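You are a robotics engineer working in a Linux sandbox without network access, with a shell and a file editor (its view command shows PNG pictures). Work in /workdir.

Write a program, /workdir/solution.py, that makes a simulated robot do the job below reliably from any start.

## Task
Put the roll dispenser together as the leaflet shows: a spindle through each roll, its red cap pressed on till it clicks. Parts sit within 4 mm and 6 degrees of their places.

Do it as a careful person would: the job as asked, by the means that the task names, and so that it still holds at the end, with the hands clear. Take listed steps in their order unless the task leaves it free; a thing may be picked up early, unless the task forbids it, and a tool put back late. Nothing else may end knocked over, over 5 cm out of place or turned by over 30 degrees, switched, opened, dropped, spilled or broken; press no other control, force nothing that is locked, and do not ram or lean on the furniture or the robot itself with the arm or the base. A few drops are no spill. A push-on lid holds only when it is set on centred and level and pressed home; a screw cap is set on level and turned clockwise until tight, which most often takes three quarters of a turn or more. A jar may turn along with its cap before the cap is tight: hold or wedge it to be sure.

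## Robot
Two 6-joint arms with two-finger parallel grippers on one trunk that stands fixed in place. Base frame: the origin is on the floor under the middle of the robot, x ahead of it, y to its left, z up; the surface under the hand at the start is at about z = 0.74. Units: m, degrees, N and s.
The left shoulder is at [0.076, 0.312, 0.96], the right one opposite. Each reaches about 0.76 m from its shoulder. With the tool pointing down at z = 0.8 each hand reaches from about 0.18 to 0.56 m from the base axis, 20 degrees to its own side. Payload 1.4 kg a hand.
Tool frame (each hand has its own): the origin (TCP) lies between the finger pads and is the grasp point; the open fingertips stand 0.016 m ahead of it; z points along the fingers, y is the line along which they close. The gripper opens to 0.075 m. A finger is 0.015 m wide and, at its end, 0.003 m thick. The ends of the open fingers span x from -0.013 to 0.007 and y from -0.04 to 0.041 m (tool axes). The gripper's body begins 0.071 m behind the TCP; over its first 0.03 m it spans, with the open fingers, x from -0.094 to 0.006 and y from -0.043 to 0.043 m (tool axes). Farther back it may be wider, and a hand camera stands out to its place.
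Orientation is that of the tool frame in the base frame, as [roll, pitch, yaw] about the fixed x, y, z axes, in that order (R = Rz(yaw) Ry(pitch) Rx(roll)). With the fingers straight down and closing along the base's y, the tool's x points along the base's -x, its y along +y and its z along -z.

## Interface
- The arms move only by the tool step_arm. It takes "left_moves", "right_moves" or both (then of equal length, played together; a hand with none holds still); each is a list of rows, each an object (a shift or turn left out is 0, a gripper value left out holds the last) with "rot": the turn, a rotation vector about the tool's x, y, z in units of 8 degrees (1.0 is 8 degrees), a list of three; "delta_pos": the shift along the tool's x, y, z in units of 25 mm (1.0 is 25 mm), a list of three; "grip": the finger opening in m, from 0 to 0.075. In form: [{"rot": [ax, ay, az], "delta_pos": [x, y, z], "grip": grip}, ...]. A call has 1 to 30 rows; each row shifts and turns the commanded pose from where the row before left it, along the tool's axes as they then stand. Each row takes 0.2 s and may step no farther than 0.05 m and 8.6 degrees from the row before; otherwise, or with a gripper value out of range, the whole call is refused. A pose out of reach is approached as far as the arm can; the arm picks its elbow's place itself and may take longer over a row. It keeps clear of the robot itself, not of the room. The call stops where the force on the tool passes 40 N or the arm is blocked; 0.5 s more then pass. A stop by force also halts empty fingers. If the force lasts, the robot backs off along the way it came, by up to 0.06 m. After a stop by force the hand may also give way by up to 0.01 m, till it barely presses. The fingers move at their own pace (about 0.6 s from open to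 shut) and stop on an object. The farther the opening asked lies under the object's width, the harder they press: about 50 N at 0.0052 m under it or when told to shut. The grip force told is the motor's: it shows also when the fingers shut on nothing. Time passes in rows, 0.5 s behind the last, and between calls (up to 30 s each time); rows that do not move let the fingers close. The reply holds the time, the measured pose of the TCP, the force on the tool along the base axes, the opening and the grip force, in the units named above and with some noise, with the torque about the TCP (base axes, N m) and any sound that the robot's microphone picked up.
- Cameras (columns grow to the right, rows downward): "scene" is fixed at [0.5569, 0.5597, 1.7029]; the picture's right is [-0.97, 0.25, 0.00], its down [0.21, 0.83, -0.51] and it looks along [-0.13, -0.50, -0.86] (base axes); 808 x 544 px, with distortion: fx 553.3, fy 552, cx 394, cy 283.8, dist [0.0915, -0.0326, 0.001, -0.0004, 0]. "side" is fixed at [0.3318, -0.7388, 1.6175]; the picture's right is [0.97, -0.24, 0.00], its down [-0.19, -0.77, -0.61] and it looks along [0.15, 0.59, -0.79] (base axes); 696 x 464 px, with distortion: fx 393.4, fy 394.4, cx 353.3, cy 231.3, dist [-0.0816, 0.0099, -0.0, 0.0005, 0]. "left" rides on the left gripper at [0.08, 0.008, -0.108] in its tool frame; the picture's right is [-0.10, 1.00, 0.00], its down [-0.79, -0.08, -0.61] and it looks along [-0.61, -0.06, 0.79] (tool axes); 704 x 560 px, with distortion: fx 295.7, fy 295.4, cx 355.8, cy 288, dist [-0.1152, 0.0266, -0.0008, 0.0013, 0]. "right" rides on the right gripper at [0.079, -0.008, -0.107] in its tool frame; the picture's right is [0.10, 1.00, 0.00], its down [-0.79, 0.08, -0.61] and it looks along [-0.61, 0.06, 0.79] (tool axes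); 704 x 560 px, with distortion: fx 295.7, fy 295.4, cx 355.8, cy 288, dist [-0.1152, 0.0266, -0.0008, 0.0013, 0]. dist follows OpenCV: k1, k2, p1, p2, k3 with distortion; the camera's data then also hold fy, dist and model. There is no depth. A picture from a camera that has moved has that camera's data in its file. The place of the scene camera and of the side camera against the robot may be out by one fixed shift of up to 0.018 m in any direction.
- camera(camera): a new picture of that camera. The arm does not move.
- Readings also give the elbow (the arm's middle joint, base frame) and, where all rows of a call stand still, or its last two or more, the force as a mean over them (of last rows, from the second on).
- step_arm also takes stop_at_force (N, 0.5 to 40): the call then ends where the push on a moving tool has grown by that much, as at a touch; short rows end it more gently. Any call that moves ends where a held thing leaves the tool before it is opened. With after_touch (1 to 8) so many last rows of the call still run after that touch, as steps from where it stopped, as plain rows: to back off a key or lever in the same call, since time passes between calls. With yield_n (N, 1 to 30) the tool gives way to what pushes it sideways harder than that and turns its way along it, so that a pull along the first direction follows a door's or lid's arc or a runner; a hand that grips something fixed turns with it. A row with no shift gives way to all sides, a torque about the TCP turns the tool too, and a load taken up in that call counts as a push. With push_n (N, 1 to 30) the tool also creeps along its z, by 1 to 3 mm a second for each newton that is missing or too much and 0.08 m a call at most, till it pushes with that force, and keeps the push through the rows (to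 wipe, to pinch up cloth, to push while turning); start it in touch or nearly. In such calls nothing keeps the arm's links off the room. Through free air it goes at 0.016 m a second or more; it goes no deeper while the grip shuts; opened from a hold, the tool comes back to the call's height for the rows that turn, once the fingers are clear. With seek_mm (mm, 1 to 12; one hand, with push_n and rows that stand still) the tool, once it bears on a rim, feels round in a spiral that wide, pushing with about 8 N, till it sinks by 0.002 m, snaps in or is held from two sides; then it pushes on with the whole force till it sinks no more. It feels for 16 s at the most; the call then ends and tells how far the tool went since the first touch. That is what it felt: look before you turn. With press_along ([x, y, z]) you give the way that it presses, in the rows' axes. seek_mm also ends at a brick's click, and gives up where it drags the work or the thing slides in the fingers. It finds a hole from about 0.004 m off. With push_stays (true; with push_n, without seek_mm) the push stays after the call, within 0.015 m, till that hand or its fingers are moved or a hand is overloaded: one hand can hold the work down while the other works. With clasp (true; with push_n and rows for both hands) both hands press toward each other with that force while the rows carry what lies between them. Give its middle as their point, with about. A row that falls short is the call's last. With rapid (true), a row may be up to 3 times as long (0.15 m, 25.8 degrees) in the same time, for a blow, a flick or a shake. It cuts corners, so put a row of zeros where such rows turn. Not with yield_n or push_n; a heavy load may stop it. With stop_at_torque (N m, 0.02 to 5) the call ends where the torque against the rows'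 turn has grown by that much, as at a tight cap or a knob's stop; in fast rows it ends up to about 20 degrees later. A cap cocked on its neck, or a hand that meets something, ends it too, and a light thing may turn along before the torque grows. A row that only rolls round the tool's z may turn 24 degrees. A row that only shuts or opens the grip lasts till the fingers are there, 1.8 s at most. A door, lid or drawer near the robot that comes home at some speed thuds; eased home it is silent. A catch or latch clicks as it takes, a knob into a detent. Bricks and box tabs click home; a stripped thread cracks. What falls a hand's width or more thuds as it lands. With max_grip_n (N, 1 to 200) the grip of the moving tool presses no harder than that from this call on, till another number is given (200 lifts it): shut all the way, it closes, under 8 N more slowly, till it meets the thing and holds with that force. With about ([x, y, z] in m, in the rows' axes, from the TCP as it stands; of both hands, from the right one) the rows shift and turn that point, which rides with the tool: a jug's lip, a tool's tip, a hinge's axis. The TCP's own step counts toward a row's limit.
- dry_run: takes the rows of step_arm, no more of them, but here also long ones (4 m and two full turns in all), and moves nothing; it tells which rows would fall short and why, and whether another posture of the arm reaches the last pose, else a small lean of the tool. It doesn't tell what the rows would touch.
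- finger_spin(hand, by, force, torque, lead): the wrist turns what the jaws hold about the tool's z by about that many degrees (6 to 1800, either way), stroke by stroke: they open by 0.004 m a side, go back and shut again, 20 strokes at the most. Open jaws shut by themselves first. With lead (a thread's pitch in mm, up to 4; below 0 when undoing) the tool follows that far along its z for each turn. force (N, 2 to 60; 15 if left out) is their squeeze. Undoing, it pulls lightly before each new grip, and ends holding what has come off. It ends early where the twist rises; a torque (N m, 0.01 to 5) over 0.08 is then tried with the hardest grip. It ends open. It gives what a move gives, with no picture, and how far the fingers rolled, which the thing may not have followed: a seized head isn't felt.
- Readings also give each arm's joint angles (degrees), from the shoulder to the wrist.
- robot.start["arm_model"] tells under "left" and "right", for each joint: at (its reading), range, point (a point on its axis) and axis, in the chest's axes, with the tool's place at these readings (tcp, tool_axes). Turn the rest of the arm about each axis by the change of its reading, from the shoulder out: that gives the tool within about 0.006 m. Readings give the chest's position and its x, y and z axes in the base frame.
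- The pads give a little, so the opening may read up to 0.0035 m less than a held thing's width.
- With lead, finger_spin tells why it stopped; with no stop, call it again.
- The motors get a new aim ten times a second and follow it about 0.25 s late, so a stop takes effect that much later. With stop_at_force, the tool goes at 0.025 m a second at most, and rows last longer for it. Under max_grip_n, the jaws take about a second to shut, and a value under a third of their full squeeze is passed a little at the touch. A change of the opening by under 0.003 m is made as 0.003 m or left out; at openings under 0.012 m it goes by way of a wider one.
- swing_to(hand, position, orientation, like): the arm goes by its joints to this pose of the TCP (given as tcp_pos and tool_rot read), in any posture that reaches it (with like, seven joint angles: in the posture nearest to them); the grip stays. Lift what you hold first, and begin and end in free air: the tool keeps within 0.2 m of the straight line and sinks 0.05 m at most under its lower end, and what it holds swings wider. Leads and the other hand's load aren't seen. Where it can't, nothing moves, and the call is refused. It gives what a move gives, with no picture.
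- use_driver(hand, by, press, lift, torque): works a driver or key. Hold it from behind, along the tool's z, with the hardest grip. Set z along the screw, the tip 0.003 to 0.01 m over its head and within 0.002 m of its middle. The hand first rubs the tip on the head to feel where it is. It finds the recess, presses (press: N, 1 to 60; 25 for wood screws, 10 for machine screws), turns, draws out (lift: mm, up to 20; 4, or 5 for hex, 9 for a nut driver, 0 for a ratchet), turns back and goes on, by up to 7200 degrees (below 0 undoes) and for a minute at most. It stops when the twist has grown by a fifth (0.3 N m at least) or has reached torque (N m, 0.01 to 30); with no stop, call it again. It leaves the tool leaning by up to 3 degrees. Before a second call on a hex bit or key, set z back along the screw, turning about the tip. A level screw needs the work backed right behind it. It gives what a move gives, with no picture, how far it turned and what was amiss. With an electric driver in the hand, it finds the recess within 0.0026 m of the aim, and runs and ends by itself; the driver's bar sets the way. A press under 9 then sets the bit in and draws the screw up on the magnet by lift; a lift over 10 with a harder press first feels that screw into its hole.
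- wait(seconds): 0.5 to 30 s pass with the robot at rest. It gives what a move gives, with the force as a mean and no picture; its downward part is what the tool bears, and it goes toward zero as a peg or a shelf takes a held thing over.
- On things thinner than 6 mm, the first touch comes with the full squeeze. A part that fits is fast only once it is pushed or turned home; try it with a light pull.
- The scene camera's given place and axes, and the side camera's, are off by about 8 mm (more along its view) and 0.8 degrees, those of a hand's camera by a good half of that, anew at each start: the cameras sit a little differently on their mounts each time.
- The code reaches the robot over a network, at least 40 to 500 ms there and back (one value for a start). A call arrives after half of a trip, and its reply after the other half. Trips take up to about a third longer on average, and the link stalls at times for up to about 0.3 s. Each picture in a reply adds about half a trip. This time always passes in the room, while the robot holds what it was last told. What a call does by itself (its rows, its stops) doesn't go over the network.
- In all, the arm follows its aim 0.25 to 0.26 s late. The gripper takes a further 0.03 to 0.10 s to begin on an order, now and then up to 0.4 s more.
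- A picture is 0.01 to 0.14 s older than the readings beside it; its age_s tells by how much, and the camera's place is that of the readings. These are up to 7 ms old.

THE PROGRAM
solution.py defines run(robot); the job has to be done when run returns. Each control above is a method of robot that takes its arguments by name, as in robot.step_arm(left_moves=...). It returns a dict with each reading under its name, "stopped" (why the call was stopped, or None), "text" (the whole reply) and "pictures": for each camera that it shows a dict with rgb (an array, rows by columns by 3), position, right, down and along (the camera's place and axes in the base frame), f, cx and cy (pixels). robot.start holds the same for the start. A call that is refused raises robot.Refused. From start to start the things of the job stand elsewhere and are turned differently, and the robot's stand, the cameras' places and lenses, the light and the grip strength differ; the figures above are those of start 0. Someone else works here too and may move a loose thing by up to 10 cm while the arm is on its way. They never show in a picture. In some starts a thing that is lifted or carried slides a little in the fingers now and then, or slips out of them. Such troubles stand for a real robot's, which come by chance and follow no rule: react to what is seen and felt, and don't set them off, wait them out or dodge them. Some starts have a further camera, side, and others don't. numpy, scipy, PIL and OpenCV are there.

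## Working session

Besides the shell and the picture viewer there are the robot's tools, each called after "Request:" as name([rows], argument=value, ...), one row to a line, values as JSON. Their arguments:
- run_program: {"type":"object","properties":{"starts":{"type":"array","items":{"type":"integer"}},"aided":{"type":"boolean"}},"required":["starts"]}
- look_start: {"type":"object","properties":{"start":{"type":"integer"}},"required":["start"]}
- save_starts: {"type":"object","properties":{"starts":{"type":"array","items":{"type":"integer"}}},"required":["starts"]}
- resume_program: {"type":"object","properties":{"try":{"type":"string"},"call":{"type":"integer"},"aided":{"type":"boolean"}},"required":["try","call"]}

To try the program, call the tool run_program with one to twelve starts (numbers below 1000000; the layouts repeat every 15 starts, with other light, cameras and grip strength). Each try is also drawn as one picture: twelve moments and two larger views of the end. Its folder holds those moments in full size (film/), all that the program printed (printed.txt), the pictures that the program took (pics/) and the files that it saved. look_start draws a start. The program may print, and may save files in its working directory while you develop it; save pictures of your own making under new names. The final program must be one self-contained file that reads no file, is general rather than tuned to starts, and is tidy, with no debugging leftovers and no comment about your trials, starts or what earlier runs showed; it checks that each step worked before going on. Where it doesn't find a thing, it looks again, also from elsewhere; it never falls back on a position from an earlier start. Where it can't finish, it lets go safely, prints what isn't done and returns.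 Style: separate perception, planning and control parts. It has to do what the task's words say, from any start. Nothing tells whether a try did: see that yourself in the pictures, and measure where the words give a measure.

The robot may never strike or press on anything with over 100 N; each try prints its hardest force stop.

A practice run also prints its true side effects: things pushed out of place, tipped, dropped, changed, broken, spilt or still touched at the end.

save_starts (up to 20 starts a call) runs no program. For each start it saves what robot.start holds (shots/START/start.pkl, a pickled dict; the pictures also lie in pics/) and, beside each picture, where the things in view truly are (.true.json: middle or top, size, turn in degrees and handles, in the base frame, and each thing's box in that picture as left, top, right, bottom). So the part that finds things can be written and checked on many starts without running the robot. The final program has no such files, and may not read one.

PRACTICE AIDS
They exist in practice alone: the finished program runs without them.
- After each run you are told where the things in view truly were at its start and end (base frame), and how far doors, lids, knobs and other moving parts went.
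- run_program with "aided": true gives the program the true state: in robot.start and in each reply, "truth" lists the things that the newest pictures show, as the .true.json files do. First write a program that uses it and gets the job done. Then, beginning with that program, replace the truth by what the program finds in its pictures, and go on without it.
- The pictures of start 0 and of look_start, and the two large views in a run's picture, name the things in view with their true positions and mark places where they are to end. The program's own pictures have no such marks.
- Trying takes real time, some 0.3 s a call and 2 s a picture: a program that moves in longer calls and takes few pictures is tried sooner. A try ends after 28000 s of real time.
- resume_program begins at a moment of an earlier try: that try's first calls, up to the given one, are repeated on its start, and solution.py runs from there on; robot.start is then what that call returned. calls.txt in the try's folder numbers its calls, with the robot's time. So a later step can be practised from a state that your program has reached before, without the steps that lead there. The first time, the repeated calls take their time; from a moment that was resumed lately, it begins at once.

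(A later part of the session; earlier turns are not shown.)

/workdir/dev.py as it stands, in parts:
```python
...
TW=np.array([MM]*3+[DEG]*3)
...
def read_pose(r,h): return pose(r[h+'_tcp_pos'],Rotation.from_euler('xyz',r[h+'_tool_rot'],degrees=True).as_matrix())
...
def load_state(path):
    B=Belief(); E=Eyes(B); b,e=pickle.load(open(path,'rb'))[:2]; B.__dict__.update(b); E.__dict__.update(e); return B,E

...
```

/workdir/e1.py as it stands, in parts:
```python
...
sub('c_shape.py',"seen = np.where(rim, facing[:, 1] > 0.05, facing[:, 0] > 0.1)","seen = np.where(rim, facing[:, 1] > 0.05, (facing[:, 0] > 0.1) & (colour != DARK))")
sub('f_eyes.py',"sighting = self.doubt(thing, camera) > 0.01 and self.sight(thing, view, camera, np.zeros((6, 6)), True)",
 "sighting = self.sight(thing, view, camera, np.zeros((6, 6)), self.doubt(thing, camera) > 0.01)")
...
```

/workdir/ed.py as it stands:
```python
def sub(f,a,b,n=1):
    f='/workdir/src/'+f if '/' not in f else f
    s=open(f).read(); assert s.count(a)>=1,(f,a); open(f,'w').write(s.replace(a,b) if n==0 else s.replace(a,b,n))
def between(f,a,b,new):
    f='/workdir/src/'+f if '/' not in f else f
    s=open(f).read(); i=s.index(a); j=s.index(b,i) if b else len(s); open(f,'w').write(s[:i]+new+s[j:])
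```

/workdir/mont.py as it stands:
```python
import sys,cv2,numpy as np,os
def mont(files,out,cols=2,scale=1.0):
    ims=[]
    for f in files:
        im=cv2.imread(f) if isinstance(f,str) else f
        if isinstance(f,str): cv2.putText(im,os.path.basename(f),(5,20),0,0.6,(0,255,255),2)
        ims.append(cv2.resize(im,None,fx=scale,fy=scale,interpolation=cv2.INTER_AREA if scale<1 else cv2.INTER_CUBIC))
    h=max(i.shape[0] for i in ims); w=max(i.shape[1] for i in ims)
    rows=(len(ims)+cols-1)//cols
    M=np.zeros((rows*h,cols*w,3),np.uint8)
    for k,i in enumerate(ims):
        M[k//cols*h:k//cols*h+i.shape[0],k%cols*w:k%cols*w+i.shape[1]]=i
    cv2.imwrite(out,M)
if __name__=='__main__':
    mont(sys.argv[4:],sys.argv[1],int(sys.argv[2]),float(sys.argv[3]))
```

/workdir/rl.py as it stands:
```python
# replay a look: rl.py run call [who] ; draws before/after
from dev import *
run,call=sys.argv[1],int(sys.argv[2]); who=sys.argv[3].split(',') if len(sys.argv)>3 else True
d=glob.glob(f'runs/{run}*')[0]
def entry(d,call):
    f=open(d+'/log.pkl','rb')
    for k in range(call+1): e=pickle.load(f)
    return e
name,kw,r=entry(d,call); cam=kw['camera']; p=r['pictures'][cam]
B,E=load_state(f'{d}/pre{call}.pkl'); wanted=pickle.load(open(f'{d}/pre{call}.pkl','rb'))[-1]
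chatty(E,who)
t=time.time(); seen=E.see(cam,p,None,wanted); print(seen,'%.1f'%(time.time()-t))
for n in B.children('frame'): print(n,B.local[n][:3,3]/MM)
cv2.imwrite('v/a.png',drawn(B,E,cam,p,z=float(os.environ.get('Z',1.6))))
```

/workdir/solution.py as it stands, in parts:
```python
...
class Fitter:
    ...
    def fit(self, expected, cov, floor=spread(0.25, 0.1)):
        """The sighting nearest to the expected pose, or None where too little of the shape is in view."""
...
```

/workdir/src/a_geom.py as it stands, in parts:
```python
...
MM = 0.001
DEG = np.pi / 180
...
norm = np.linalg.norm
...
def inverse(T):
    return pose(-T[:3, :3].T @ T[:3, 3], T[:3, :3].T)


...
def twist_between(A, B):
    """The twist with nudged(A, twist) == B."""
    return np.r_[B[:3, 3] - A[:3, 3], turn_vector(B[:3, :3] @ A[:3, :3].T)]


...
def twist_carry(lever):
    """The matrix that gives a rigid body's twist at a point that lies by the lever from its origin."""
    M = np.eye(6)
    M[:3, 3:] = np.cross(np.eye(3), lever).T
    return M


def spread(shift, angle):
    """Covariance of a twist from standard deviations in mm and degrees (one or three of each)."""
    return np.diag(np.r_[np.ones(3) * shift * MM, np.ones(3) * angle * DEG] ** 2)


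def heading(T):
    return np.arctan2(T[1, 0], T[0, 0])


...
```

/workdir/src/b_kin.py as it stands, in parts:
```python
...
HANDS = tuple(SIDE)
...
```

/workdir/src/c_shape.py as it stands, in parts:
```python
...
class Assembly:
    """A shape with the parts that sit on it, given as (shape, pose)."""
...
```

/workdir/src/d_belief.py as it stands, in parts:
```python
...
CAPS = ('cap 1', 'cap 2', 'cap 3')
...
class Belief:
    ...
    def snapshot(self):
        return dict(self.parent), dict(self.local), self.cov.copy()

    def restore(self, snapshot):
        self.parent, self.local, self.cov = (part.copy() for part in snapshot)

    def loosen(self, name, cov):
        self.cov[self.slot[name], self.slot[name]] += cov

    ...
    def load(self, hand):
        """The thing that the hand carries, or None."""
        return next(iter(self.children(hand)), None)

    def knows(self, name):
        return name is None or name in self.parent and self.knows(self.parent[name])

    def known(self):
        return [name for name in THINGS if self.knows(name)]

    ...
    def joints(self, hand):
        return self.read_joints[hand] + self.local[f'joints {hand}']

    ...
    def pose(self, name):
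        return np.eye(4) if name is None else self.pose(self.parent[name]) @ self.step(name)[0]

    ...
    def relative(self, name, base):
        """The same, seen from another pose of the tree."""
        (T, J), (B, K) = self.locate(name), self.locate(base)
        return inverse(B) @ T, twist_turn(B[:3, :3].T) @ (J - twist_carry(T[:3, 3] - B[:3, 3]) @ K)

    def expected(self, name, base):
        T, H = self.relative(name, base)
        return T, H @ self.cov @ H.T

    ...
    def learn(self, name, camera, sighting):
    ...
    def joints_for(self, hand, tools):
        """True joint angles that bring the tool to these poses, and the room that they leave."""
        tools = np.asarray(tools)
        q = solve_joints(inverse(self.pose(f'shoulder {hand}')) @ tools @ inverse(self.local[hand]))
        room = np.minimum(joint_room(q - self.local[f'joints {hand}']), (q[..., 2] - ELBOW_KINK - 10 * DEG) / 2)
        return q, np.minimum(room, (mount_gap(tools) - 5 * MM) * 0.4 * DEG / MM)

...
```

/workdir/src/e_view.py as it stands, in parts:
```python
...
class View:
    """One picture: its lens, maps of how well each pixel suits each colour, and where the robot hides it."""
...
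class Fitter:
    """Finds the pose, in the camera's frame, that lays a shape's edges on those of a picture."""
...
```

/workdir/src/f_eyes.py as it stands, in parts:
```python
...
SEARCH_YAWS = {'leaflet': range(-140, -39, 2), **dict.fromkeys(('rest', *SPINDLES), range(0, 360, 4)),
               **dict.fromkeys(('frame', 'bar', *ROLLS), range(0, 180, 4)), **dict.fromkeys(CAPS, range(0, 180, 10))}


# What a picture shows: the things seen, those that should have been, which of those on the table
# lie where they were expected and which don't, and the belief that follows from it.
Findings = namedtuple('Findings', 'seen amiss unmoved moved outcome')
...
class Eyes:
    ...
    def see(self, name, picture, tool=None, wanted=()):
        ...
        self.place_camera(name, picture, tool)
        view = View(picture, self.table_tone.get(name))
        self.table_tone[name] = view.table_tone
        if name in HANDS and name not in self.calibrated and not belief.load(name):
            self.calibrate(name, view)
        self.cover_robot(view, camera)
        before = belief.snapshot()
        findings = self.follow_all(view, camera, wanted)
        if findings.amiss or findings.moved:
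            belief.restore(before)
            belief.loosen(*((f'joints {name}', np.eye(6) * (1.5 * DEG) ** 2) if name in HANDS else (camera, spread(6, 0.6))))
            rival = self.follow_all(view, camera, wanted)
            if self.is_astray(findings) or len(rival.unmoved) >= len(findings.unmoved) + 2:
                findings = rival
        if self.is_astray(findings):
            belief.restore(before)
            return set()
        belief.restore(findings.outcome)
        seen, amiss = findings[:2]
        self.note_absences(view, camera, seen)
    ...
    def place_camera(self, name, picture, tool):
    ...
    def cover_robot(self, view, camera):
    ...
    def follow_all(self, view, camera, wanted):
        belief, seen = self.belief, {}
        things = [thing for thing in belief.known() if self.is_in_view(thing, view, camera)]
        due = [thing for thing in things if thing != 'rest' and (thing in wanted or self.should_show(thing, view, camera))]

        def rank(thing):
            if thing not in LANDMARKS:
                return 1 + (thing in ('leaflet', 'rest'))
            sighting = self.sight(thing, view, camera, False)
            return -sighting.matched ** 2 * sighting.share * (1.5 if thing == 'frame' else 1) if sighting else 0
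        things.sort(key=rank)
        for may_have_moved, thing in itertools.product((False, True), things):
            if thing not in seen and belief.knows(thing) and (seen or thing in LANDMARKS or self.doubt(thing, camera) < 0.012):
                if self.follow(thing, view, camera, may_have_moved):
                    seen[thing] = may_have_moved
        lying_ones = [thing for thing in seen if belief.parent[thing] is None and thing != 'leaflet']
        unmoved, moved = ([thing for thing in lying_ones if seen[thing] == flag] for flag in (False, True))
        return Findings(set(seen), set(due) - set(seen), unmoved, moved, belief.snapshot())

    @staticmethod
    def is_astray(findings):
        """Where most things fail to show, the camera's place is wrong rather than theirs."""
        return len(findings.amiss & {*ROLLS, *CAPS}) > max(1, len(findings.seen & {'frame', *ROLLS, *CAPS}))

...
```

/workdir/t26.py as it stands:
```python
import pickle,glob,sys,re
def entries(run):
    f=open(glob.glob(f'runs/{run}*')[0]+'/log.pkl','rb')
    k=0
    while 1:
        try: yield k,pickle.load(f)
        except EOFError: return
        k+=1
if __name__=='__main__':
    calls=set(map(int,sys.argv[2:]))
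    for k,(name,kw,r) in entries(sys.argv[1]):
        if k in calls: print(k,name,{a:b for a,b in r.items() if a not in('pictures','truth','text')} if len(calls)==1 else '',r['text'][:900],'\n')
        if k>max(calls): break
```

```bash
cd /workdir && cat > t38.py <<'E'
from dev import *
from t26 import entries
run,call=sys.argv[1],int(sys.argv[2]); d=glob.glob(f'runs/{run}*')[0]
for k,(name,kw,r) in entries(run):
    if k==call-1: prev=r; print(name,{a:(len(b) if isinstance(b,list) else b) for a,b in kw.items()})
    if k==call: break
h=kw['camera']; p=r['pictures'][h]; print({a:b for a,b in p.items() if a!='rgb'}); print({a:b for a,b in r.items() if a not in('pictures','truth')})
B,E=load_state(f'{d}/pre{call}.pkl')
T=read_pose(prev,h)@E.given_mount[h]; G=pose(p['position'],Rotation.from_matrix(np.c_[p['right'],p['down'],p['along']]).as_matrix())
print('moved since reply',twist_between(T,G)/TW); print('q',B.read_joints[h]/DEG,'offs',B.local['joints '+h]/DEG)
print(prev[h+'_joint angles'])
for t in r['truth']:
    if t['name']=='end cap': print(t)
print(B.pose('cap 1')[:3,3]/MM,heading(B.pose('cap 1'))/DEG)
E
python3 t38.py 012_start35 290; python3 - <<'E'
import cv2
im=cv2.imread('/workdir/v/a.png'); cv2.imwrite('/workdir/v/b.png',cv2.resize(im[240:600,200:760],None,fx=2,fy=2))
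E
```

```text
step_arm {'left_moves': 7}
{'position': array([0.6 , 0.26, 0.84]), 'right': array([ 0.96, -0.25,  0.14]), 'down': array([-0.2 , -0.21,  0.96]), 'along': array([-0.21, -0.95, -0.25]), 'f': 295.7, 'cx': 355.8, 'cy': 288.0, 'fy': 295.4, 'dist': array([-0.12,  0.03, -0.  ,  0.  ,  0.  ]), 'model': 'radial', 'age_s': 0.033}
{'stopped': None, 'text': 'taken', 'taken': ''}
moved since reply [-0.26 -0.82  1.26 -0.1  -0.32  0.09]
q [-10.81  69.39  38.38  67.1  -38.07 -88.96] offs [-0.34  1.03 -1.27 -2.72 -1.6   4.67]
[10.8, 69.5, 0.0, 38.2, 67.2, 52.0, -88.9]
{'name': 'end cap', 'centre': [0.356, -0.048, 0.776], 'size': [0.028, 0.028, 0.024], 'yaw': 8.0, 'tilt': 90, 'foot_top_z': [0.76, 0.792]}
{'name': 'end cap', 'centre': [0.415, -0.039, 0.776], 'size': [0.028, 0.028, 0.024], 'yaw': 8.0, 'tilt': 90, 'foot_top_z': [0.76, 0.792]}
{'name': 'end cap', 'centre': [0.571, 0.088, 0.754], 'size': [0.028, 0.028, 0.024], 'yaw': -6.0, 'tilt': 90, 'foot_top_z': [0.738, 0.77]}
[580.78  82.3  753.68] -97.1030465764196
```

View /workdir/v/b.png

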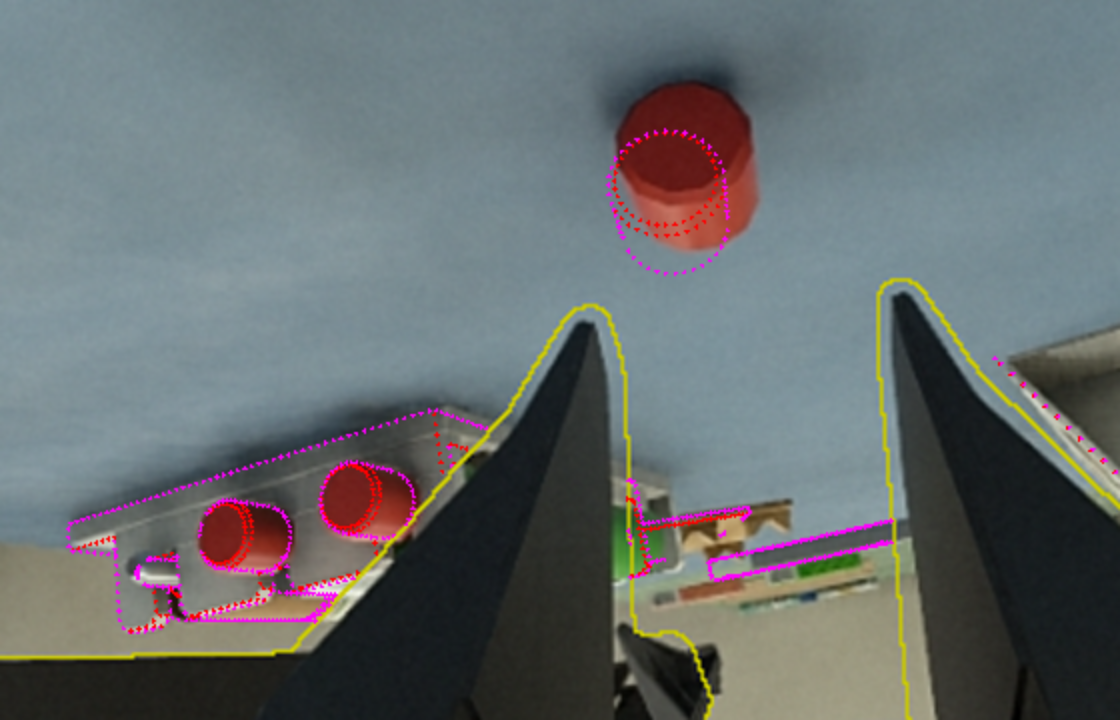

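```bash
cd /workdir && cat > t39.py <<'E'
from dev import *
from t26 import entries
run,call=sys.argv[1],int(sys.argv[2]); d=glob.glob(f'runs/{run}*')[0]
for k,(name,kw,r) in entries(run):
    if k==call: break
h=kw['camera']; p=r['pictures'][h]; cam='camera '+h
B,E=load_state(f'{d}/pre{call}.pkl'); E.place_camera(h,p,None); v=View(p,E.table_tone[h]); E.cover_robot(v,cam)
names=[n for n in B.known() if n not in('frame','leaflet','rest')]
A=Assembly(B.shapes['frame'],[(B.shapes[n],B.relative(n,'frame')[0]) for n in names])
T0=B.relative('frame',cam)[0]; best=[]
C=twist_carry(T0[:3,3]-np.array([0,0,.13])); cov=C@spread(7,1.5)@C.T
for s in range(8):
    F=Fitter(v,A); F.random=np.random.default_rng(s); S=F.fit(T0,cov); S=F.fit(S.pose,cov/9)
    tool=B.pose('frame')@inverse(S.pose)@inverse(B.local[cam])
    print('m%.2f e%.0f'%(S.matched,S.evidence),twist_between(B.pose(h),tool)/TW,(B.joints_for(h,tool)[0]-B.joints(h))/DEG)
print(np.sqrt(np.diag(B.cov)[B.slot['joints '+h]])/DEG)
E
python3 t39.py 012_start35 290
```

```text
m0.83 e501 [ 9.95 -0.67  8.56 -0.41 -2.08  0.13] [ 0.14  0.56 -2.73  0.05  0.01  0.02]
m0.82 e496 [ 9.95 -0.6   8.6  -0.4  -2.08  0.13] [ 0.15  0.54 -2.7   0.03  0.01  0.02]
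m0.82 e498 [ 9.95 -0.56  8.63 -0.4  -2.09  0.13] [ 0.15  0.52 -2.67  0.02  0.01  0.01]
m0.82 e493 [ 9.94 -0.63  8.58 -0.41 -2.09  0.13] [ 0.14  0.53 -2.69  0.02  0.01  0.02]
m0.82 e492 [ 9.95 -0.56  8.63 -0.4  -2.09  0.13] [ 0.15  0.52 -2.67  0.02  0.01  0.01]
m0.82 e494 [ 9.93 -0.58  8.61 -0.4  -2.09  0.13] [ 0.15  0.52 -2.66  0.01  0.01  0.02]
m0.83 e502 [ 9.96 -0.56  8.63 -0.4  -2.09  0.13] [ 0.15  0.53 -2.7   0.04  0.01  0.01]
m0.82 e493 [ 9.95 -0.59  8.61 -0.4  -2.09  0.13] [ 0.15  0.53 -2.69  0.03  0.01  0.01]
[0.45 0.22 0.26 0.27 0.11 0.25]
```

```bash
cd /workdir && sed -n 324,362p runs/012_start35/trace.txt | cut -c1-220; python3 t26.py 012_start35 289 | tail -22 | cut -c1-200
```

```text
  302 t549 look_at>go>travel R n4 at[ 319 -354  866] F[-2  2  1] w74.6 lead[0 0 0 0 0 0] push0   
303 LOOK right by look_at 1.5s frame:6,-5,1/-1 green:5,-6,0/-1 white:5,-4,0/-1 brown:6,-3,0/-1 s1:6,-3,1/-2 s2:6,-2,0/-1 s3:5,-5,0/-1
  304 t552 approach>go>travel R n3 at[ 336 -342  840] F[ 2 -1  0] w43.7 lead[ 0 -1  0  0  0  0] push0   
305 LOOK right by approach 1.4s frame:6,-5,1/-1 rest:1,-7,0/0 green:5,-5,0/-1 white:5,-4,0/-1 brown:6,-3,0/-1 s1:6,-4,1/-2 s2:5,-4,0/-1 s3:5,-4,0/-1
  306 t555 hold_knob>close_in>line R n3 at[ 337 -330  810] F[ 0 -1  1] w43.7 lead[0 0 0 0 0 0] push0   
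  307 t557 hold_knob>close_in>line R n3 at[ 333 -317  782] F[-1  1  1] w43.7 lead[0 0 0 0 0 0] push0   
  308 t558 close_in>settle>line R n1 at[ 335 -317  781] F[-2  0  1] w43.7 lead[0 0 0 0 0 0] push0   
  309 t559 hold_knob>close_in>grip R n1 at[ 334 -316  781] F[ 0 -2  2] w26.9 lead[0 0 0 0 0 0] push0   
  311 t564 press_cap>go>travel L n9 at[298 -22 812] F[0 1 0] w26.9 lead[0 0 0 0 0 0] push0 on frame [-157.4  -45.    65.5] [57.3 -0.5  0.2]  
TROUBLE the left hand was stopped on its way: stopped in row 9 (left hand): the arm was blocked; the commanded pose is now the measured one ['attempt', 'method', 'fit_cap', 'press_cap', 'go', 'travel']
  312 t565 clear_hands>empty_hand>exert L n1 at[298 -22 812] F[-1  1  0] w26.9 lead[0 0 0 0 0 0] push0 on frame [-157.3  -44.9   65.5] [57.3 -0.5  0.2]  
  313 t568 lay_down>go>travel L n5 at[311 186 809] F[ 3  0 -1] w26.9 lead[ 0  0  0  1 -1 -1] push0   
314 LOOK left by lay_down 1.4s frame:6,-5,1/-1 c2:8,-5,-3/-1
  315 t571 empty_hand>lay_down>line L n3 at[309 189 771] F[ 0 -1  1] w26.9 lead[ 0  1  0  0 -1 -1] push0   
  316 t572 empty_hand>lay_down>line L n2 at[312 188 757] F[ 0 -1  1] w26.9 lead[ 0  0  0  0 -1  0] push0   
  317 t573 lay_down>let_go>grip L n1 at[312 188 757] F[-1  0  1] w43.7 lead[ 0  0  0  0 -1  0] push0   
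  318 t575 let_go>back_off>line L n5 at[311 232 805] F[ 0  0 -1] w43.7 lead[0 0 0 1 0 0] push0   
319 LOOK left by lay_down 0.9s frame:7,-5,1/-1 c1:11,-2,0/179 c2:9,-5,-3/-1
  320 t577 clear_hands>empty_hand>exert R n1 at[ 335 -317  781] F[ 0 -1  0] w26.9 lead[0 0 0 0 0 0] push0   
  321 t578 empty_hand>let_go>grip R n1 at[ 335 -317  781] F[0 0 0] w42.0 lead[0 0 0 0 0 0] push0   
  322 t580 let_go>back_off>line R n5 at[ 337 -345  839] F[ 0  2 -1] w42.0 lead[0 0 0 0 0 0] push0   
  323 t584 clear_hands>park>travel L n13 at[270 417 969] F[ 0  0 -2] w43.7 lead[ 1  0 -1  0  0  0] push0   
  324 t587 clear_hands>park>travel R n11 at[ 272 -420  968] F[ 1  0 -1] w42.0 lead[0 0 0 1 0 0] push0   
325 LOOK scene by recover 1.3s frame:7,-6,1/-1 rest:1,-8,0/-1 green:7,-6,0/-1 white:7,-5,0/-1 brown:6,-4,0/-1 bar:-1,-10,-1/-1 s1:7,-4,1/-2 s2:7,-5,1/-1 s3:6,-5,0/-1
326 LOOK side by recover 1.4s frame:7,-6,1/-1 rest:1,-8,0/-1 green:6,-6,0/-1 white:6,-5,0/-1 brown:6,-4,0/-1 bar:-2,-10,-1/-1 s1:7,-5,2/-2 c1:11,-3,0/179 c2:9,-7,-2/-1 c3:7,-5,-1/-1
==== fit_cap() after call 326 t587
  327 t594 approach>go>travel L n13 at[308 233 807] F[1 0 2] w43.7 lead[0 0 0 0 0 0] push0   
328 LOOK left by approach 0.9s frame:7,-6,1/-1 brown:6,-4,0/-1 c1:11,-3,0/179 c2:9,-7,-2/-2
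  329 t596 take>close_in>line L n3 at[308 207 781] F[1 1 1] w43.7 lead[0 0 0 0 0 0] push0   
  330 t598 take>close_in>line L n3 at[306 187 758] F[0 0 1] w43.7 lead[0 0 0 0 0 1] push0   
  331 t599 take>close_in>grip L n1 at[307 187 757] F[2 0 0] w26.9 lead[0 0 0 0 0 1] push0   
  332 t601 fetch>lift>line L n5 at[306 187 817] F[ 0  0 -2] w26.9 lead[0 0 0 0 0 1] push0   
  333 t604 approach>go>travel R n11 at[ 336 -347  840] F[-1  1  1] w44.9 lead[ 0  0  0  0  0 -1] push0   
334 LOOK right by approach 1.6s frame:7,-6,1/-1 rest:1,-8,0/-1 green:6,-6,0/-1 white:6,-5,0/-1 brown:6,-4,0/-1 s1:7,-5,2/-2 s2:6,-5,1/-1 s3:6,-5,0/-1
  335 t607 hold_knob>close_in>line R n3 at[ 336 -331  809] F[ 0 -1  0] w44.9 lead[0 0 0 0 0 0] push0   
  336 t608 hold_knob>close_in>line R n3 at[ 335 -317  783] F[-1  0  1] w44.9 lead[ 0  0  0 -1  0 -1] push0   
  337 t610 hold_knob>close_in>grip R n1 at[ 335 -317  782] F[ 2 -3  1] w26.9 lead[0 0 0 0 0 0] push0   
  338 t611 press_cap>go>travel L n5 at[296 -28 812] F[-1  2 -1] w26.9 lead[ 0  0 -1  0  0  1] push0 on frame [-152.9  -47.9   66.5] [57.3 -0.3 -0.3]  
  339 t613 fit_cap>press_cap>line L n4 at[299 -28 780] F[0 0 1] w26.9 lead[0 0 0 0 0 0] push0 on frame [-152.   -44.6   35.2] [57.3  0.  -0.2]  
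289 step_arm {'stopped': None, 'time': 525.1, 'left_tcp_pos': [0.5764, 0.1323, 0.8041], 'left_tool_rot': [174.3, 38.0, 76.5], 'left_wrist_force': [5.1, 0.0, -0.6], 'left_ft_torque': [0.02, 0.02, 0.03]
left_tcp_pos: [0.5764, 0.1323, 0.8041]
left_tool_rot: [174.3, 38.0, 76.5]
left_wrist_force: [5.1, 0.0, -0.6]
left_ft_torque: [0.02, 0.02, 0.03]
left_width: 0.0449
left_finger_force: 0.1
left_joint angles: [10.8, 69.5, 0.0, 38.2, 67.2, 52.0, -88.9]
left_elbow: [0.3219, 0.2499, 1.0531]
right_tcp_pos: [0.391, -0.3317, 0.8346]
right_tool_rot: [179.5, -25.9, 97.2]
right_wrist_force: [0.3, -0.2, -0.4]
right_ft_torque: [0.0, -0.07, -0.04]
right_width: 0.0418
right_finger_force: 0.1
right_joint angles: [-22.6, 36.4, 0.0, 100.0, 56.8, 67.4, 57.6]
right_elbow: [0.2229, -0.3681, 1.1729]
left joints allow a turn about the tool's z of: [20.0, -10.0]
chest position: [-0.0002, -0.0001, 0.9599]
chest axes: [[1.0, 0.0, 0.0], [0.0, 1.0, 0.0], [0.0, 0.0, 1.0]] 
```

```bash
cd /workdir && cat > t40.py <<'E'
# true joint offsets at each hand look, from the truth of the frame (static-model residuals)
from dev import *
from t26 import entries
import re
out=[]
for run in sys.argv[1:]:
    d=glob.glob(f'runs/{run}*')[0]
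    for k,(name,kw,r) in entries(run):
        if name=='step_arm': last=kw
        if name!='camera' or kw['camera'] not in HANDS or k<12: continue
        h=kw['camera']; p=r['pictures'][h]; cam='camera '+h
        B,E=load_state(f'{d}/pre{k}.pkl'); E.place_camera(h,p,None); v=View(p,E.table_tone[h]); E.cover_robot(v,cam)
        if not B.knows('frame'): continue
        names=[n for n in B.known() if n not in('frame','leaflet','rest') and B.parent[n] not in HANDS]
        A=Assembly(B.shapes['frame'],[(B.shapes[n],B.relative(n,'frame')[0]) for n in names])
        T0=B.relative('frame',cam)[0]
        C=twist_carry(T0[:3,3]-np.array([0,0,.13])); cov=C@spread(5,1.2)@C.T
        F=Fitter(v,A); S=F.fit(T0,cov)
        if S is None: continue
        S=F.fit(S.pose,cov/9)
        if S is None or S.matched<0.7 or S.count<250: continue
        tool=B.pose('frame')@inverse(S.pose)@inverse(B.local[cam])
        dq=(B.joints_for(h,tool)[0]-B.joints(h))/DEG
        out.append((run,k,h,B.read_joints[h]/DEG,dq,B.local['joints '+h]/DEG,twist_between(B.pose(h),tool)/TW,B.load(h),S.matched,S.count))
pickle.dump(out,open('res_%s.pkl'%sys.argv[1],'wb'))
E
export OMP_NUM_THREADS=1; (python3 t40.py 012_start32 012_start36 012_start30 011_start18 & python3 t40.py 012_start33 012_start35 012_start40 011_start16; wait)
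cat > t41.py <<'E'
import pickle,glob,numpy as np
np.set_printoptions(precision=1,suppress=True,linewidth=200)
R=sum([pickle.load(open(f,'rb')) for f in glob.glob('res_*.pkl')],[])
print(len(R)); e=np.array([np.linalg.norm(r[6][:3]) for r in R]); print(np.percentile(e,[50,75,90,95,99]))
for r in sorted(R,key=lambda r:r[3][2])[:22]: print(r[0],r[1],r[2],r[3].round().astype(int),'dq',r[4],'tool',r[6][:3],r[7],'m%.2f'%r[8])
print()
for r in R:
    if np.linalg.norm(r[6][:3])>4.5: print(r[0],r[1],r[2],r[3].round().astype(int),'dq',r[4],'tool',r[6][:3],r[7],'m%.2f'%r[8])
E
python3 t41.py
```

```text
319
[1.4 2.2 3.1 4.2 8.2]
012_start35 290 left [-11  69  40  66 -38 -89] dq [ 0.1  0.6 -2.8  0.1  0.   0. ] tool [ 9.9 -0.8  8.5] None m0.83
012_start40 81 left [  12   64   42   81  -29 -107] dq [-0.2  0.2 -0.1 -0.2  0.   0.1] tool [ 1.  -1.7 -1.1] None m0.88
012_start40 102 left [  23   62   45   73    2 -109] dq [ 0.   0.8 -1.5  0.8  0.   0. ] tool [ 1.2  0.9 -0.5] None m0.88
012_start30 58 right [35 59 45 66 16 58] dq [ 0.2 -0.1  0.4 -0.3 -0.2 -0. ] tool [-0.7  0.5 -1. ] None m0.79
012_start32 18 right [ 18  59  46  64  -3 -20] dq [ 0.2  0.2 -0.1 -0.1 -0.1 -0.2] tool [-0.1  1.3 -1.7] None m0.74
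012_start40 135 left [-38  63  47  77  16 -68] dq [ 0.1 -0.4  1.  -0.9 -0.2 -0.1] tool [-0.1  0.4 -1.7] None m0.73
011_start16 329 left [ 24  69  47  57 -19  47] dq [ 0.1  0.1 -0.4  0.5  0.2 -0. ] tool [-0.9  0.9  0.1] cap 2 m0.76
012_start36 290 right [ 4 63 47 54 27 87] dq [ 0.2 -1.2  2.  -0.8 -0.4 -0.2] tool [-3.3  0.3  1.1] None m0.88
012_start35 132 right [-63  63  48  74  16 -49] dq [-0.1 -1.   2.6 -2.2 -0.3  0. ] tool [-1.3 -0.1 -3.7] None m0.80
012_start33 323 left [ 11  65  48  74  20 -73] dq [ 0.3  0.6 -0.9  0.6 -0.2  0.2] tool [-0.4  1.9 -1. ] None m0.78
012_start35 173 left [-28  76  49  17 -63 100] dq [-0.   0.6 -0.9  0.2  0.   0.7] tool [ 1.4 -0.9 -1.1] None m0.82
012_start35 179 left [-28  76  49  17 -63 100] dq [ 0.   0.2 -0.3  0.1 -0.1  0.1] tool [ 0.3 -0.1 -0.4] None m0.90
012_start35 176 left [-28  75  49  17 -63 100] dq [ 0.   0.3 -0.4  0.2 -0.1  0.1] tool [ 0.4  0.  -0.6] None m0.87
012_start40 76 left [   8   60   50   73  -25 -101] dq [ 0.1  1.6 -2.9  1.5  0.4 -0.4] tool [ 3.2  2.7 -0.7] white roll m0.79
012_start35 66 right [  21   59   52   52   -6 -110] dq [ 0.1  0.7 -1.3  0.9  0.2 -0.1] tool [ 0.1  1.7 -0.6] None m0.93
011_start16 284 left [ 26  65  52  64 -11  45] dq [ 0.1 -0.3  0.4 -0.2  0.  -0. ] tool [-0.6  1.   1.1] cap 1 m0.77
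012_start36 206 right [37 58 53 58 32 64] dq [-0.2 -0.9  1.6 -1.1 -0.2 -0.1] tool [ 0.4 -2.6  0.1] None m0.74
012_start40 83 left [-10  57  53  70   0 -83] dq [-0.   0.2 -0.3  0.3 -0.2 -0.1] tool [-0.6 -0.4 -0.7] None m0.83
012_start36 77 left [  8  57  54  75  -1 -95] dq [ 0.2 -0.  -0.   0.2  0.1  0.1] tool [-1.1  1.8  0.4] None m0.88
011_start16 182 left [  7  54  54  74 -40 -72] dq [-0.   0.1 -0.1  0.1  0.  -0. ] tool [ 0.2  0.1 -0.3] None m0.86
011_start16 176 left [  7  54  54  74 -40 -72] dq [-0.   0.2 -0.3  0.2  0.  -0. ] tool [ 0.2  0.  -0.3] None m0.84
011_start16 172 left [  7  54  54  74 -40 -72] dq [-0.   0.2 -0.3  0.2  0.  -0. ] tool [ 0.2 -0.  -0.3] None m0.85

012_start35 13 left [-25  16 101  48   1  45] dq [-1.7 -0.4  1.2 -0.2  0.5  1.6] tool [-8.9 -8.1 -3.6] None m0.87
012_start35 111 left [ -56   32   79   35  -27 -105] dq [ 0.5  0.5 -0.8  0.7 -0.1 -0.1] tool [ 4.4  1.3 -0.1] None m0.87
012_start35 290 left [-11  69  40  66 -38 -89] dq [ 0.1  0.6 -2.8  0.1  0.   0. ] tool [ 9.9 -0.8  8.5] None m0.83
012_start35 299 right [-27  25 117  52  21 -53] dq [ 0.3 -2.   3.3 -1.7  0.3 -0.2] tool [-8.5  6.5 -0.8] None m0.84
012_start35 319 left [  0  13 138  33 -39 -94] dq [-0.2  2.8 -3.6  2.8 -0.  -1.5] tool [ 8.2 -0.9 -0.7] None m0.80
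012_start32 119 right [-35  58  61  71  23 -62] dq [-0.1 -0.3  1.7 -2.4  0.   0.1] tool [ 0.8 -1.4 -5.5] None m0.74
012_start36 13 left [-23  14 103  49  -2  47] dq [-0.7 -0.2  0.8 -0.7  0.4  0.4] tool [-2.7 -2.6 -2.8] None m0.78
011_start18 13 left [-23  15 100  45  -2  47] dq [-1.  -0.2  0.6 -0.1  0.2  0.9] tool [-5.2 -5.1 -1.8] None m0.82
011_start18 140 right [-21  19 127   3  10  17] dq [ 0.  -0.5  1.  -0.1  0.3  0.2] tool [-4.1  2.5 -0.9] spindle 2 m0.79
011_start18 145 right [-23  14 134   1  11  19] dq [ 0.4  0.3  0.5 -0.6  0.5 -0.4] tool [-0.7  4.4 -3.1] None m0.75
```

```bash
cd /workdir && python3 - <<'E'
from ed import *
sub('f_eyes.py',"""        if findings.amiss or findings.moved:
            belief.restore(before)
            belief.loosen(*((f'joints {name}', np.eye(6) * (1.5 * DEG) ** 2) if name in HANDS else (camera, spread(6, 0.6))))
            rival""","""        if len(findings.moved) >= 2 or self.is_astray(findings):
            belief.restore(before)
            self.realign(name, view)
            rival""")
sub('f_eyes.py',"""        lying_ones = [thing for thing in seen if belief.parent[thing] is None and thing != 'leaflet']
        unmoved, moved = ([thing for thing in lying_ones if seen[thing] == flag] for flag in (False, True))
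        return Findings(set(seen), set(due) - set(seen), unmoved, moved, belief.snapshot())
""","""        loose = {thing for thing in (*seen, *due) if belief.parent[thing] is None and thing != 'leaflet'}
        moved = {thing for thing in loose if seen.get(thing, True)}
        return Findings(set(seen), set(due) - set(seen), loose - moved, moved, belief.snapshot())

    def realign(self, name, view):
        \"\"\"Doubts the camera's place, and finds it roughly by fitting all things as one shape.\"\"\"
        belief, camera = self.belief, f'camera {name}'
        belief.loosen(*((f'joints {name}', np.eye(6) * (1.2 * DEG) ** 2) if name in HANDS else (camera, spread(6, 0.6))))
        first, *others = [thing for thing in belief.known() if thing not in ('leaflet', 'rest') and belief.parent[thing] not in HANDS]
        scene = Assembly(belief.shapes[first], [(belief.shapes[thing], belief.relative(thing, first)[0]) for thing in others])
        sighting = Fitter(view, scene).fit(*belief.expected(first, camera), spread(2, 0.4))
        if sighting and sighting.matched > 0.55:
            belief.learn(first, camera, sighting)
""")
sub('f_eyes.py',"""(CAPS, range(0, 180, 10))}


# What""","""(CAPS, range(0, 180, 10))}
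# What""")
E
python3 rl.py 012_start35 290 frame,"cap 1" | cut -c1-150
export OMP_NUM_THREADS=1; (python3 t24.py 1 012_start32 012_start36 012_start30 > a2.txt & python3 t24.py 1 012_start33 012_start35 > b2.txt; wait); cat a.txt b.txt | sed -E 's/ [0-9.]+s$//' > c1.txt;  cat a2.txt b2.txt | sed -E 's/ [0-9.]+s$//' | grep -v start40 > c2.txt; diff c1.txt c2.txt | cut -c1-160
```

```text
    frame left sd2.5 274 m0.54 c0.77 e56 sh0.34 surp 2.9 [ 362.77 -181.04  739.02] -83
    frame left sd1.6 271 m0.49 c0.80 e31 sh0.33 surp 4.0 [ 362.21 -180.24  739.96] -83
    cap 1 left sd1.8 99 m0.10 c0.38 e-45 sh1.00 surp 3.0 [579.07  82.28 753.49] -97
    frame left sd17.0 516 m0.71 c0.82 e255 sh0.50 surp 178.6 [ 352.9  -173.99  739.63] -83
    cap 1 left sd11.5 99 m0.51 c0.58 e20 sh1.00 surp 258.4 [570.7   93.91 752.13] -90
    frame left sd3.5 247 m0.74 c0.93 e133 sh0.30 surp 1.7 [ 361.67 -178.79  742.67] -83
    frame left sd3.0 248 m0.74 c0.93 e132 sh0.30 surp 2.0 [ 361.28 -178.73  742.66] -83
    cap 1 left sd1.9 98 m0.88 c0.99 e78 sh1.00 surp 6.1 [580.47  82.16 751.51] -97
{'leaflet', 'rest', 'bar', 'spindle 1', 'cap 2', 'cap 1', 'frame', 'brown roll', 'cap 3'} 6.0
green roll [-0.34 77.13 34.96]
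white roll [-2.07 16.63 34.83]
brown roll [ -0.94 -43.48  35.03]
spindle 1 [  5.02 -42.69  36.31]
spindle 2 [ 4.51 16.3  35.34]
spindle 3 [ 4.08 75.95 35.87]
cap 2 [-127.13   76.6    33.49]
cap 3 [-127.12   16.1    33.49]
27,28c27,28
< 012_start30 403 right +  - {'s1', 'rest', 'white'} lost  
< 216 looks 1.6501491014604215 rss MB 154.768
---
> 012_start30 403 right +  - {'s1', 'white', 'rest'} lost  
> 216 looks 1.8924594974076305 rss MB 154.484
36,37c36,37
< 012_start35 290 left +  -  lost  ['frame 11', 'green 11', 'white 11', 'brown 11', 's1 11', 's2 11', 's3 11', 'c2 11', 'c3 11']
< 012_start35 299 right + {'s1', 'brown', 's3'} -  lost  ['frame 5', 'green 5', 'white 5', 'brown 8', 's1 5', 's2 5', 's3 6']
---
> 012_start35 290 left + {'c1', 'rest', 's1', 'bar'} -  lost  
> 012_start35 299 right + {'brown', 's3', 's1'} -  lost  ['frame 5', 'green 5', 'white 5', 'brown 8', 's1 5', 's2 5', 's3 6']
39c39
< 144 looks 1.6492629564470715 rss MB 154.672
---
> 144 looks 1.9266107777754466 rss MB 155.488
```

```bash
cd /workdir && sed -n '51,83p' runs/012_start33/trace.txt | cut -c1-200; echo ...; sed -n '333,429p' runs/012_start33/trace.txt | grep -v "settle>line\|exert" | cut -c1-170
```

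```text
==== seat_roll(1,) after call 47 t87
  48 t94 approach>go>travel L n15 at[655 373 814] F[ 2 -1  0] w57.6 lead[ 0 -1  1 -1  0  0] push0   
49 LOOK left by approach 0.6s white:0,-5,0/-1 c1:0,-2,0/-1
  50 t96 take>close_in>line L n3 at[680 374 790] F[-5 -1  1] w57.6 lead[ 0  0  0  1  0 -1] push0   
  51 t96 close_in>settle>line L n1 at[678 377 789] F[-2 -1  1] w57.6 lead[ 0  0  0  1  0 -1] push0   
  52 t98 take>close_in>line L n3 at[699 379 769] F[-6 -1  1] w57.6 lead[ 0  0  0  1  0 -1] push0   
  53 t100 take>close_in>grip L n1 at[700 380 769] F[2 1 4] w43.8 lead[ 0  0  0  1  0 -1] push0   
  54 t101 shift>lift>line L n5 at[692 380 818] F[-1 -1 -3] w43.8 lead[ 0 -1  0  0  0 -1] push0   
  55 t105 lay_down>go>travel L n14 at[342 453 817] F[-1  0  0] w43.5 lead[ 0  0 -1  1  2  0] push0   
56 LOOK left by lay_down 0.7s white:-1,1,6/0 brown:-1,-3,0/0 c1:0,-2,0/-1 c2:1,-2,0/0 c3:-1,-2,0/-2
  57 t107 shift>lay_down>line L n3 at[342 455 777] F[-2  0  0] w43.5 lead[ 0 -1  0  0  2  0] push0   
  58 t108 shift>lay_down>line L n2 at[342 457 769] F[-1 -2  5] w43.5 lead[0 0 0 0 0 0] push0   
  59 t110 lay_down>let_go>grip L n1 at[342 457 769] F[0 0 0] w57.6 lead[ 0  0  0  0  0 -1] push0   
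  60 t111 let_go>back_off>line L n5 at[343 405 809] F[ 0  0 -2] w57.6 lead[ 0 -1  0  1  1  0] push0   
61 LOOK left by lay_down 0.6s white:-1,-1,0/0 brown:-1,-2,0/0 c1:0,-2,-1/-1 c2:1,-2,0/0 c3:-1,-2,0/-2
  62 t114 approach>go>travel L n8 at[341 481 831] F[-2 -1  0] w57.6 lead[ 0  0 -1  1  0  0] push0   
63 LOOK left by approach 0.5s white:-1,-1,0/0 brown:-1,-3,0/0 c1:0,-2,0/-1 c2:1,-2,0/0 c3:-1,-2,0/-2
  64 t116 take>close_in>line L n3 at[344 484 801] F[-1  0  2] w57.6 lead[0 0 0 0 0 0] push0   
  65 t117 take>close_in>line L n3 at[343 482 768] F[0 1 1] w57.6 lead[ 0 -1  0  1  1  0] push0   
  66 t118 close_in>settle>line L n1 at[342 482 768] F[0 0 0] w57.6 lead[ 0 -1 -1  1  1  0] push0   
  67 t119 close_in>settle>line L n1 at[342 483 769] F[ 0  0 -1] w57.6 lead[ 0 -1 -1  1  1  0] push0   
  68 t121 take>close_in>grip L n1 at[342 483 770] F[1 0 0] w43.8 lead[ 0 -1 -1  1  1  0] push0   
  69 t122 fetch>lift>line L n5 at[341 482 831] F[ 0  0 -3] w43.8 lead[ 0  0 -1  1  1  0] push0   
  70 t128 line_up>go>travel L n23 at[373 123 840] F[-3  2 -2] w43.8 lead[0 0 0 0 1 0] push0 on frame [-88.5  18.3  91.7] [91.5 19.2 92.3]  
71 LOOK left by line_up 0.9s frame:-3,-4,0/0 green:-3,-4,0/0 white:-3,-4,0/-1 bar:-4,-7,0/0 s3:-4,-3,-1/-1
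  72 t130 settle_load>settle>line L n1 at[371 124 836] F[-1  0 -1] w43.8 lead[ 0  0  0  1  1 -1] push0 on frame [-89.7  16.8  86.8] [90.3 16.8 88.2]  
  73 t131 method>seat_roll>line L n3 at[370 124 808] F[0 0 0] w43.8 lead[0 0 0 1 1 0] push0 on frame [-89.5  16.   60.2] [90.5 15.2 60.4]  
  74 t132 method>seat_roll>line L n2 at[372 124 793] F[0 0 0] w43.8 lead[0 0 0 1 1 0] push0 on frame [-89.6  17.6  45.2] [90.4 17.4 45.4]  
  75 t133 method>seat_roll>line L n2 at[370 124 784] F[ 0  0 -1] w43.8 lead[0 0 0 1 1 0] push0 on frame [-89.8  16.   35.3] [90.2 15.2 35.4]  
  76 t134 leave>let_go>grip L n1 at[370 124 784] F[-2  1  0] w53.7 lead[0 0 0 1 1 0] push0   
  77 t135 let_go>back_off>line L n5 at[372 118 847] F[ 0  1 -1] w53.7 lead[ 0 -1  1  0  0  0] push0   
78 LOOK left by confirm 1.1s frame:-3,-4,0/0 green:-3,-4,0/0 white:-3,-5,-1/0 bar:-5,-7,0/0
==== seat_roll(2,) after call 78 t135
...
==== fit_cap() after call 307 t458
  308 t467 approach>go>travel L n26 at[593 500 822] F[-5 -2  0] w44.7 lead[ 0  0  1 -1  0  0] push0   
309 LOOK left by approach 1.4s s1:-3,-3,1/-180 c1:0,-2,-1/-1 c2:-2,0,0/-1
  310 t470 take>close_in>line L n3 at[598 516 790] F[-3 -1  1] w44.7 lead[ 1  0  0  0  0 -1] push0   
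  311 t471 take>close_in>line L n3 at[600 528 761] F[-4 -2  1] w44.7 lead[ 0  0 -1  0  0  0] push0   
  313 t473 take>close_in>grip L n1 at[599 527 760] F[2 0 3] w27.0 lead[ 0  0 -1 -1 -1  0] push0   
  314 t474 shift>lift>line L n5 at[604 527 817] F[6 2 0] w26.7 lead[ 0 -1  0  0  0  0] push0   
  315 t481 lay_down>go>travel L n29 at[485 508 812] F[ 0 -1  1] w26.7 lead[ 0  1 -2  1  0  1] push0   
316 LOOK left by lay_down 0.3s c1:0,-1,-1/9
  317 t483 shift>lay_down>line L n3 at[494 510 774] F[2 1 1] w26.7 lead[0 0 0 0 0 0] push0   
  318 t484 shift>lay_down>line L n3 at[491 509 759] F[-1  1  3] w26.7 lead[ 0  0  0 -1  0  0] push0   
  319 t485 lay_down>let_go>grip L n1 at[491 509 759] F[-1  0  1] w43.8 lead[1 0 0 0 0 0] push0   
  320 t487 let_go>back_off>line L n5 at[483 522 815] F[ 0  0 -2] w43.8 lead[ 0  0 -1  1  0  0] push0   
321 LOOK left by lay_down 0.3s c1:0,-1,0/-1
  322 t493 approach>go>travel L n25 at[499 482 818] F[-3  0  1] w43.8 lead[ 0  1 -2  1  0 -1] push0   
323 LOOK left by approach 1.1s frame:-4,-3,1/-1 green:-3,-4,0/-1 white:-3,-3,0/-1 brown:-4,-3,0/0 s1:-3,-5,1/180 c1:0,-2,0/-1 c2:-2,-1,0/-1 c3:-2,-3,0/-1
  324 t495 take>close_in>line L n3 at[500 496 789] F[0 0 1] w43.8 lead[0 0 1 0 0 0] push0   
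  326 t497 take>close_in>line L n3 at[492 508 759] F[5 0 1] w43.8 lead[ 0 -1  2 -1  0  0] push0   
  327 t498 take>close_in>grip L n1 at[491 509 759] F[2 1 0] w26.7 lead[ 0 -1  2 -1  0  0] push0   
  328 t500 fetch>lift>line L n5 at[492 510 816] F[5 0 0] w26.7 lead[ 0 -2  2 -1  0  0] push0   
  329 t501 approach>go>travel R n2 at[392 -50 837] F[ 3  1 -2] w44.7 lead[ 0  0  1 -1  0  0] push0   
330 LOOK right by approach 1.4s frame:-4,-2,1/-1 green:-3,-4,0/-1 white:-3,-3,0/-1 brown:-4,-3,0/0 s1:-3,-5,1/180 s2:-3,-3,0/-1 s3:-4,-2,1/0
  331 t503 hold_knob>close_in>line R n3 at[388 -31 808] F[0 0 2] w44.7 lead[ 0  0  1 -1 -1  0] push0   
  332 t504 hold_knob>close_in>line R n3 at[387 -14 779] F[2 1 0] w44.7 lead[ 0  0  0  0 -1  0] push0   
  333 t506 hold_knob>close_in>grip R n1 at[387 -14 779] F[0 0 1] w26.7 lead[0 0 0 0 0 0] push0   
  334 t510 press_cap>go>travel L n21 at[344 279 810] F[ 2  1 -2] w26.7 lead[ 0 -1  1 -1 -1  1] push0 on frame [-153.6    8.6   64.6] [57.3 -0.8 -0.7]  
  335 t512 fit_cap>press_cap>line L n4 at[351 282 781] F[0 0 1] w26.7 lead[ 0  0  1 -1 -1  1] push0 on frame [-155.7   16.4   35.4] [57.3 -0.7 -0.7]  
336 LOOK left by press_cap 1.5s frame:-4,-2,1/-1 green:-3,-3,0/-1 white:-4,-2,0/-1 brown:-4,-3,0/0 s1:-4,-3,1/179 c1:-1,-2,-1/-5 c2:-2,-1,0/-1 c3:-3,-2,-1/-1
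  337 t514 fit_cap>press_cap>line L n2 at[351 273 778] F[1 1 0] w26.7 lead[ 0 -1  1 -1 -1  1] push0 on frame [-145.7   15.7   34. ] [57.3 -0.2  0.2]  
  341 t518 press_cap>push_on>line L n5 at[353 257 779] F[ 2  1 -1] w26.7 lead[ 0 -1  1 -1  0  1] push0 on frame [-129.6   15.9   35.3] [57.3  0.1  0. ]  
  349 t528 press_cap>let_go>grip L n1 at[353 255 780] F[0 0 0] w41.7 lead[-1 -1  1  0  1  1] push0   
  350 t530 let_go>back_off>line L n5 at[349 283 837] F[ 1  0 -2] w41.7 lead[ 0 -1  1  0  0  1] push0   
  351 t531 fit_cap>let_go>grip R n1 at[386 -14 778] F[0 0 1] w41.7 lead[0 0 0 0 0 0] push0   
  352 t532 let_go>back_off>line R n5 at[391 -51 831] F[2 1 1] w41.7 lead[0 0 0 0 0 0] push0   
353 LOOK left by confirm 1.1s frame:-4,-2,1/-1 green:-3,-3,0/-1 white:-4,-2,0/-1 brown:-4,-3,0/0 c1:-3,-2,0/-1 c2:-2,-2,0/-1 c3:-3,-2,-1/-1
==== fit_bar() after call 353 t532
  354 t538 hook>go>travel R n9 at[ 689 -200  811] F[-5 -1  1] w74.7 lead[0 0 0 0 0 0] push0   
355 LOOK right by hook 0.6s rest:-6,-5,0/0 bar:-5,-7,0/0
  359 t543 shift>hook>grip R n1 at[ 683 -202  816] F[ 3  0 -1] w0.0 lead[ 0  0 -1  0  0  0] push0   
  360 t545 shift>hook>line R n7 at[ 728 -192  769] F[-7 -2  2] w0.0 lead[0 0 0 1 0 0] push0   
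  364 t550 shift>hook>line R n10 at[ 653 -208  765] F[3 0 2] w0.0 lead[0 0 0 1 0 0] push0   
  365 t551 shift>hook>line R n1 at[ 655 -206  764] F[-4 -1  0] w0.0 lead[0 0 0 1 0 0] push0   
  366 t552 hook>back_off>line R n5 at[ 614 -216  809] F[ 2  0 -1] w0.0 lead[ 0 -1  0  0  0  0] push0   
367 LOOK scene by find 1.8s frame:-4,-2,1/-1 rest:-6,-5,0/0 brown:-4,-3,0/0 bar:-6,-6,0/-1 c2:-3,-2,0/-1
  368 t560 approach>go>travel R n21 at[ 635 -245  823] F[-6  0  0] w36.0 lead[ 0  0  0  1 -1  0] push0   
369 LOOK right by approach 0.6s rest:-6,-5,0/0 bar:-6,-7,0/-1
  370 t562 take>close_in>line R n3 at[ 649 -250  791] F[-6 -1  0] w36.0 lead[0 0 0 0 0 0] push0   
  371 t563 take>close_in>line R n3 at[ 662 -255  766] F[1 0 0] w36.0 lead[0 0 1 0 0 0] push0   
  375 t566 take>close_in>grip R n1 at[ 661 -254  764] F[0 0 1] w19.5 lead[0 0 0 1 0 0] push0   
  376 t568 fetch>lift>line R n5 at[ 658 -253  822] F[-3  1 -2] w19.5 lead[ 0  0 -1  1  0  0] push0   
  377 t571 go>park>travel L n13 at[272 423 971] F[-2 -1 -1] w41.7 lead[ 0 -1  1  0  0  1] push0   
  378 t576 line_up>go>travel R n21 at[271  83 830] F[-2 -3 -1] w19.2 lead[ 0  0 -1  0  0  0] push0 on frame [-89.4 -87.3  75. ] [ 90.6 -88.   75.8]  
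379 LOOK right by line_up 1.7s frame:-4,-3,1/-1 green:-3,-3,0/-1 white:-4,-2,0/-1 brown:-4,-3,0/0 bar:-4,-1,-1/-1
382 LOOK right by line_up 1.6s frame:-4,-3,1/-1 green:-3,-3,0/-1 white:-4,-2,0/-1 brown:-4,-3,1/0 bar:-4,-2,-1/-1
  383 t582 method>fit_bar>line R n3 at[269  80 803] F[-1 -2  0] w19.2 lead[ 0  0  0 -1  0  0] push0 on frame [-89.1 -89.3  51.7] [ 90.9 -89.4  52. ]  
384 LOOK right by fit_bar 1.5s frame:-4,-3,1/-1 green:-3,-3,0/-1 white:-4,-2,0/-1 brown:-4,-3,1/0 bar:-4,-1,-2/-1
  385 t585 method>fit_bar>line R n2 at[267  79 796] F[-1  0  1] w19.2 lead[0 0 0 0 0 0] push0 on frame [-88.4 -91.7  44.6] [ 91.6 -90.9  44.4]  
  389 t588 method>fit_bar>line R n4 at[269  80 782] F[0 0 0] w19.2 lead[ 0  1 -1  0  0  0] push0 on frame [-88.9 -88.4  31.1] [ 91.1 -89.1  31.3]  
  390 t590 method>fit_bar>line R n2 at[269  81 773] F[ 0 -4  4] w19.2 lead[0 1 0 0 0 0] push0 on frame [-90.2 -89.2  22.6] [ 89.8 -89.8  22. ]  
391 LOOK right by fit_bar 1.5s frame:-5,-3,1/-1 green:-4,-3,0/-1 white:-4,-2,0/-1 brown:-4,-2,1/0 bar:-4,-2,0/-1 s3:-6,-1,0/-1
  392 t592 fit_bar>let_go>grip R n1 at[269  81 773] F[-1 -2  0] w26.1 lead[ 0  0  0  0 -1  0] push0   
  393 t594 let_go>back_off>line R n5 at[273  63 833] F[-1 -1 -2] w26.1 lead[ 0 -1  1  0  0  0] push0   
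394 LOOK right by confirm 1.4s frame:-4,-3,1/-1 green:-3,-3,0/-1 white:-4,-2,0/-1 brown:-4,-2,1/0 bar:-6,-2,0/-1 s1:-5,-2,2/179 s3:-5,0,1/-1
==== inspect() after call 394 t594
```

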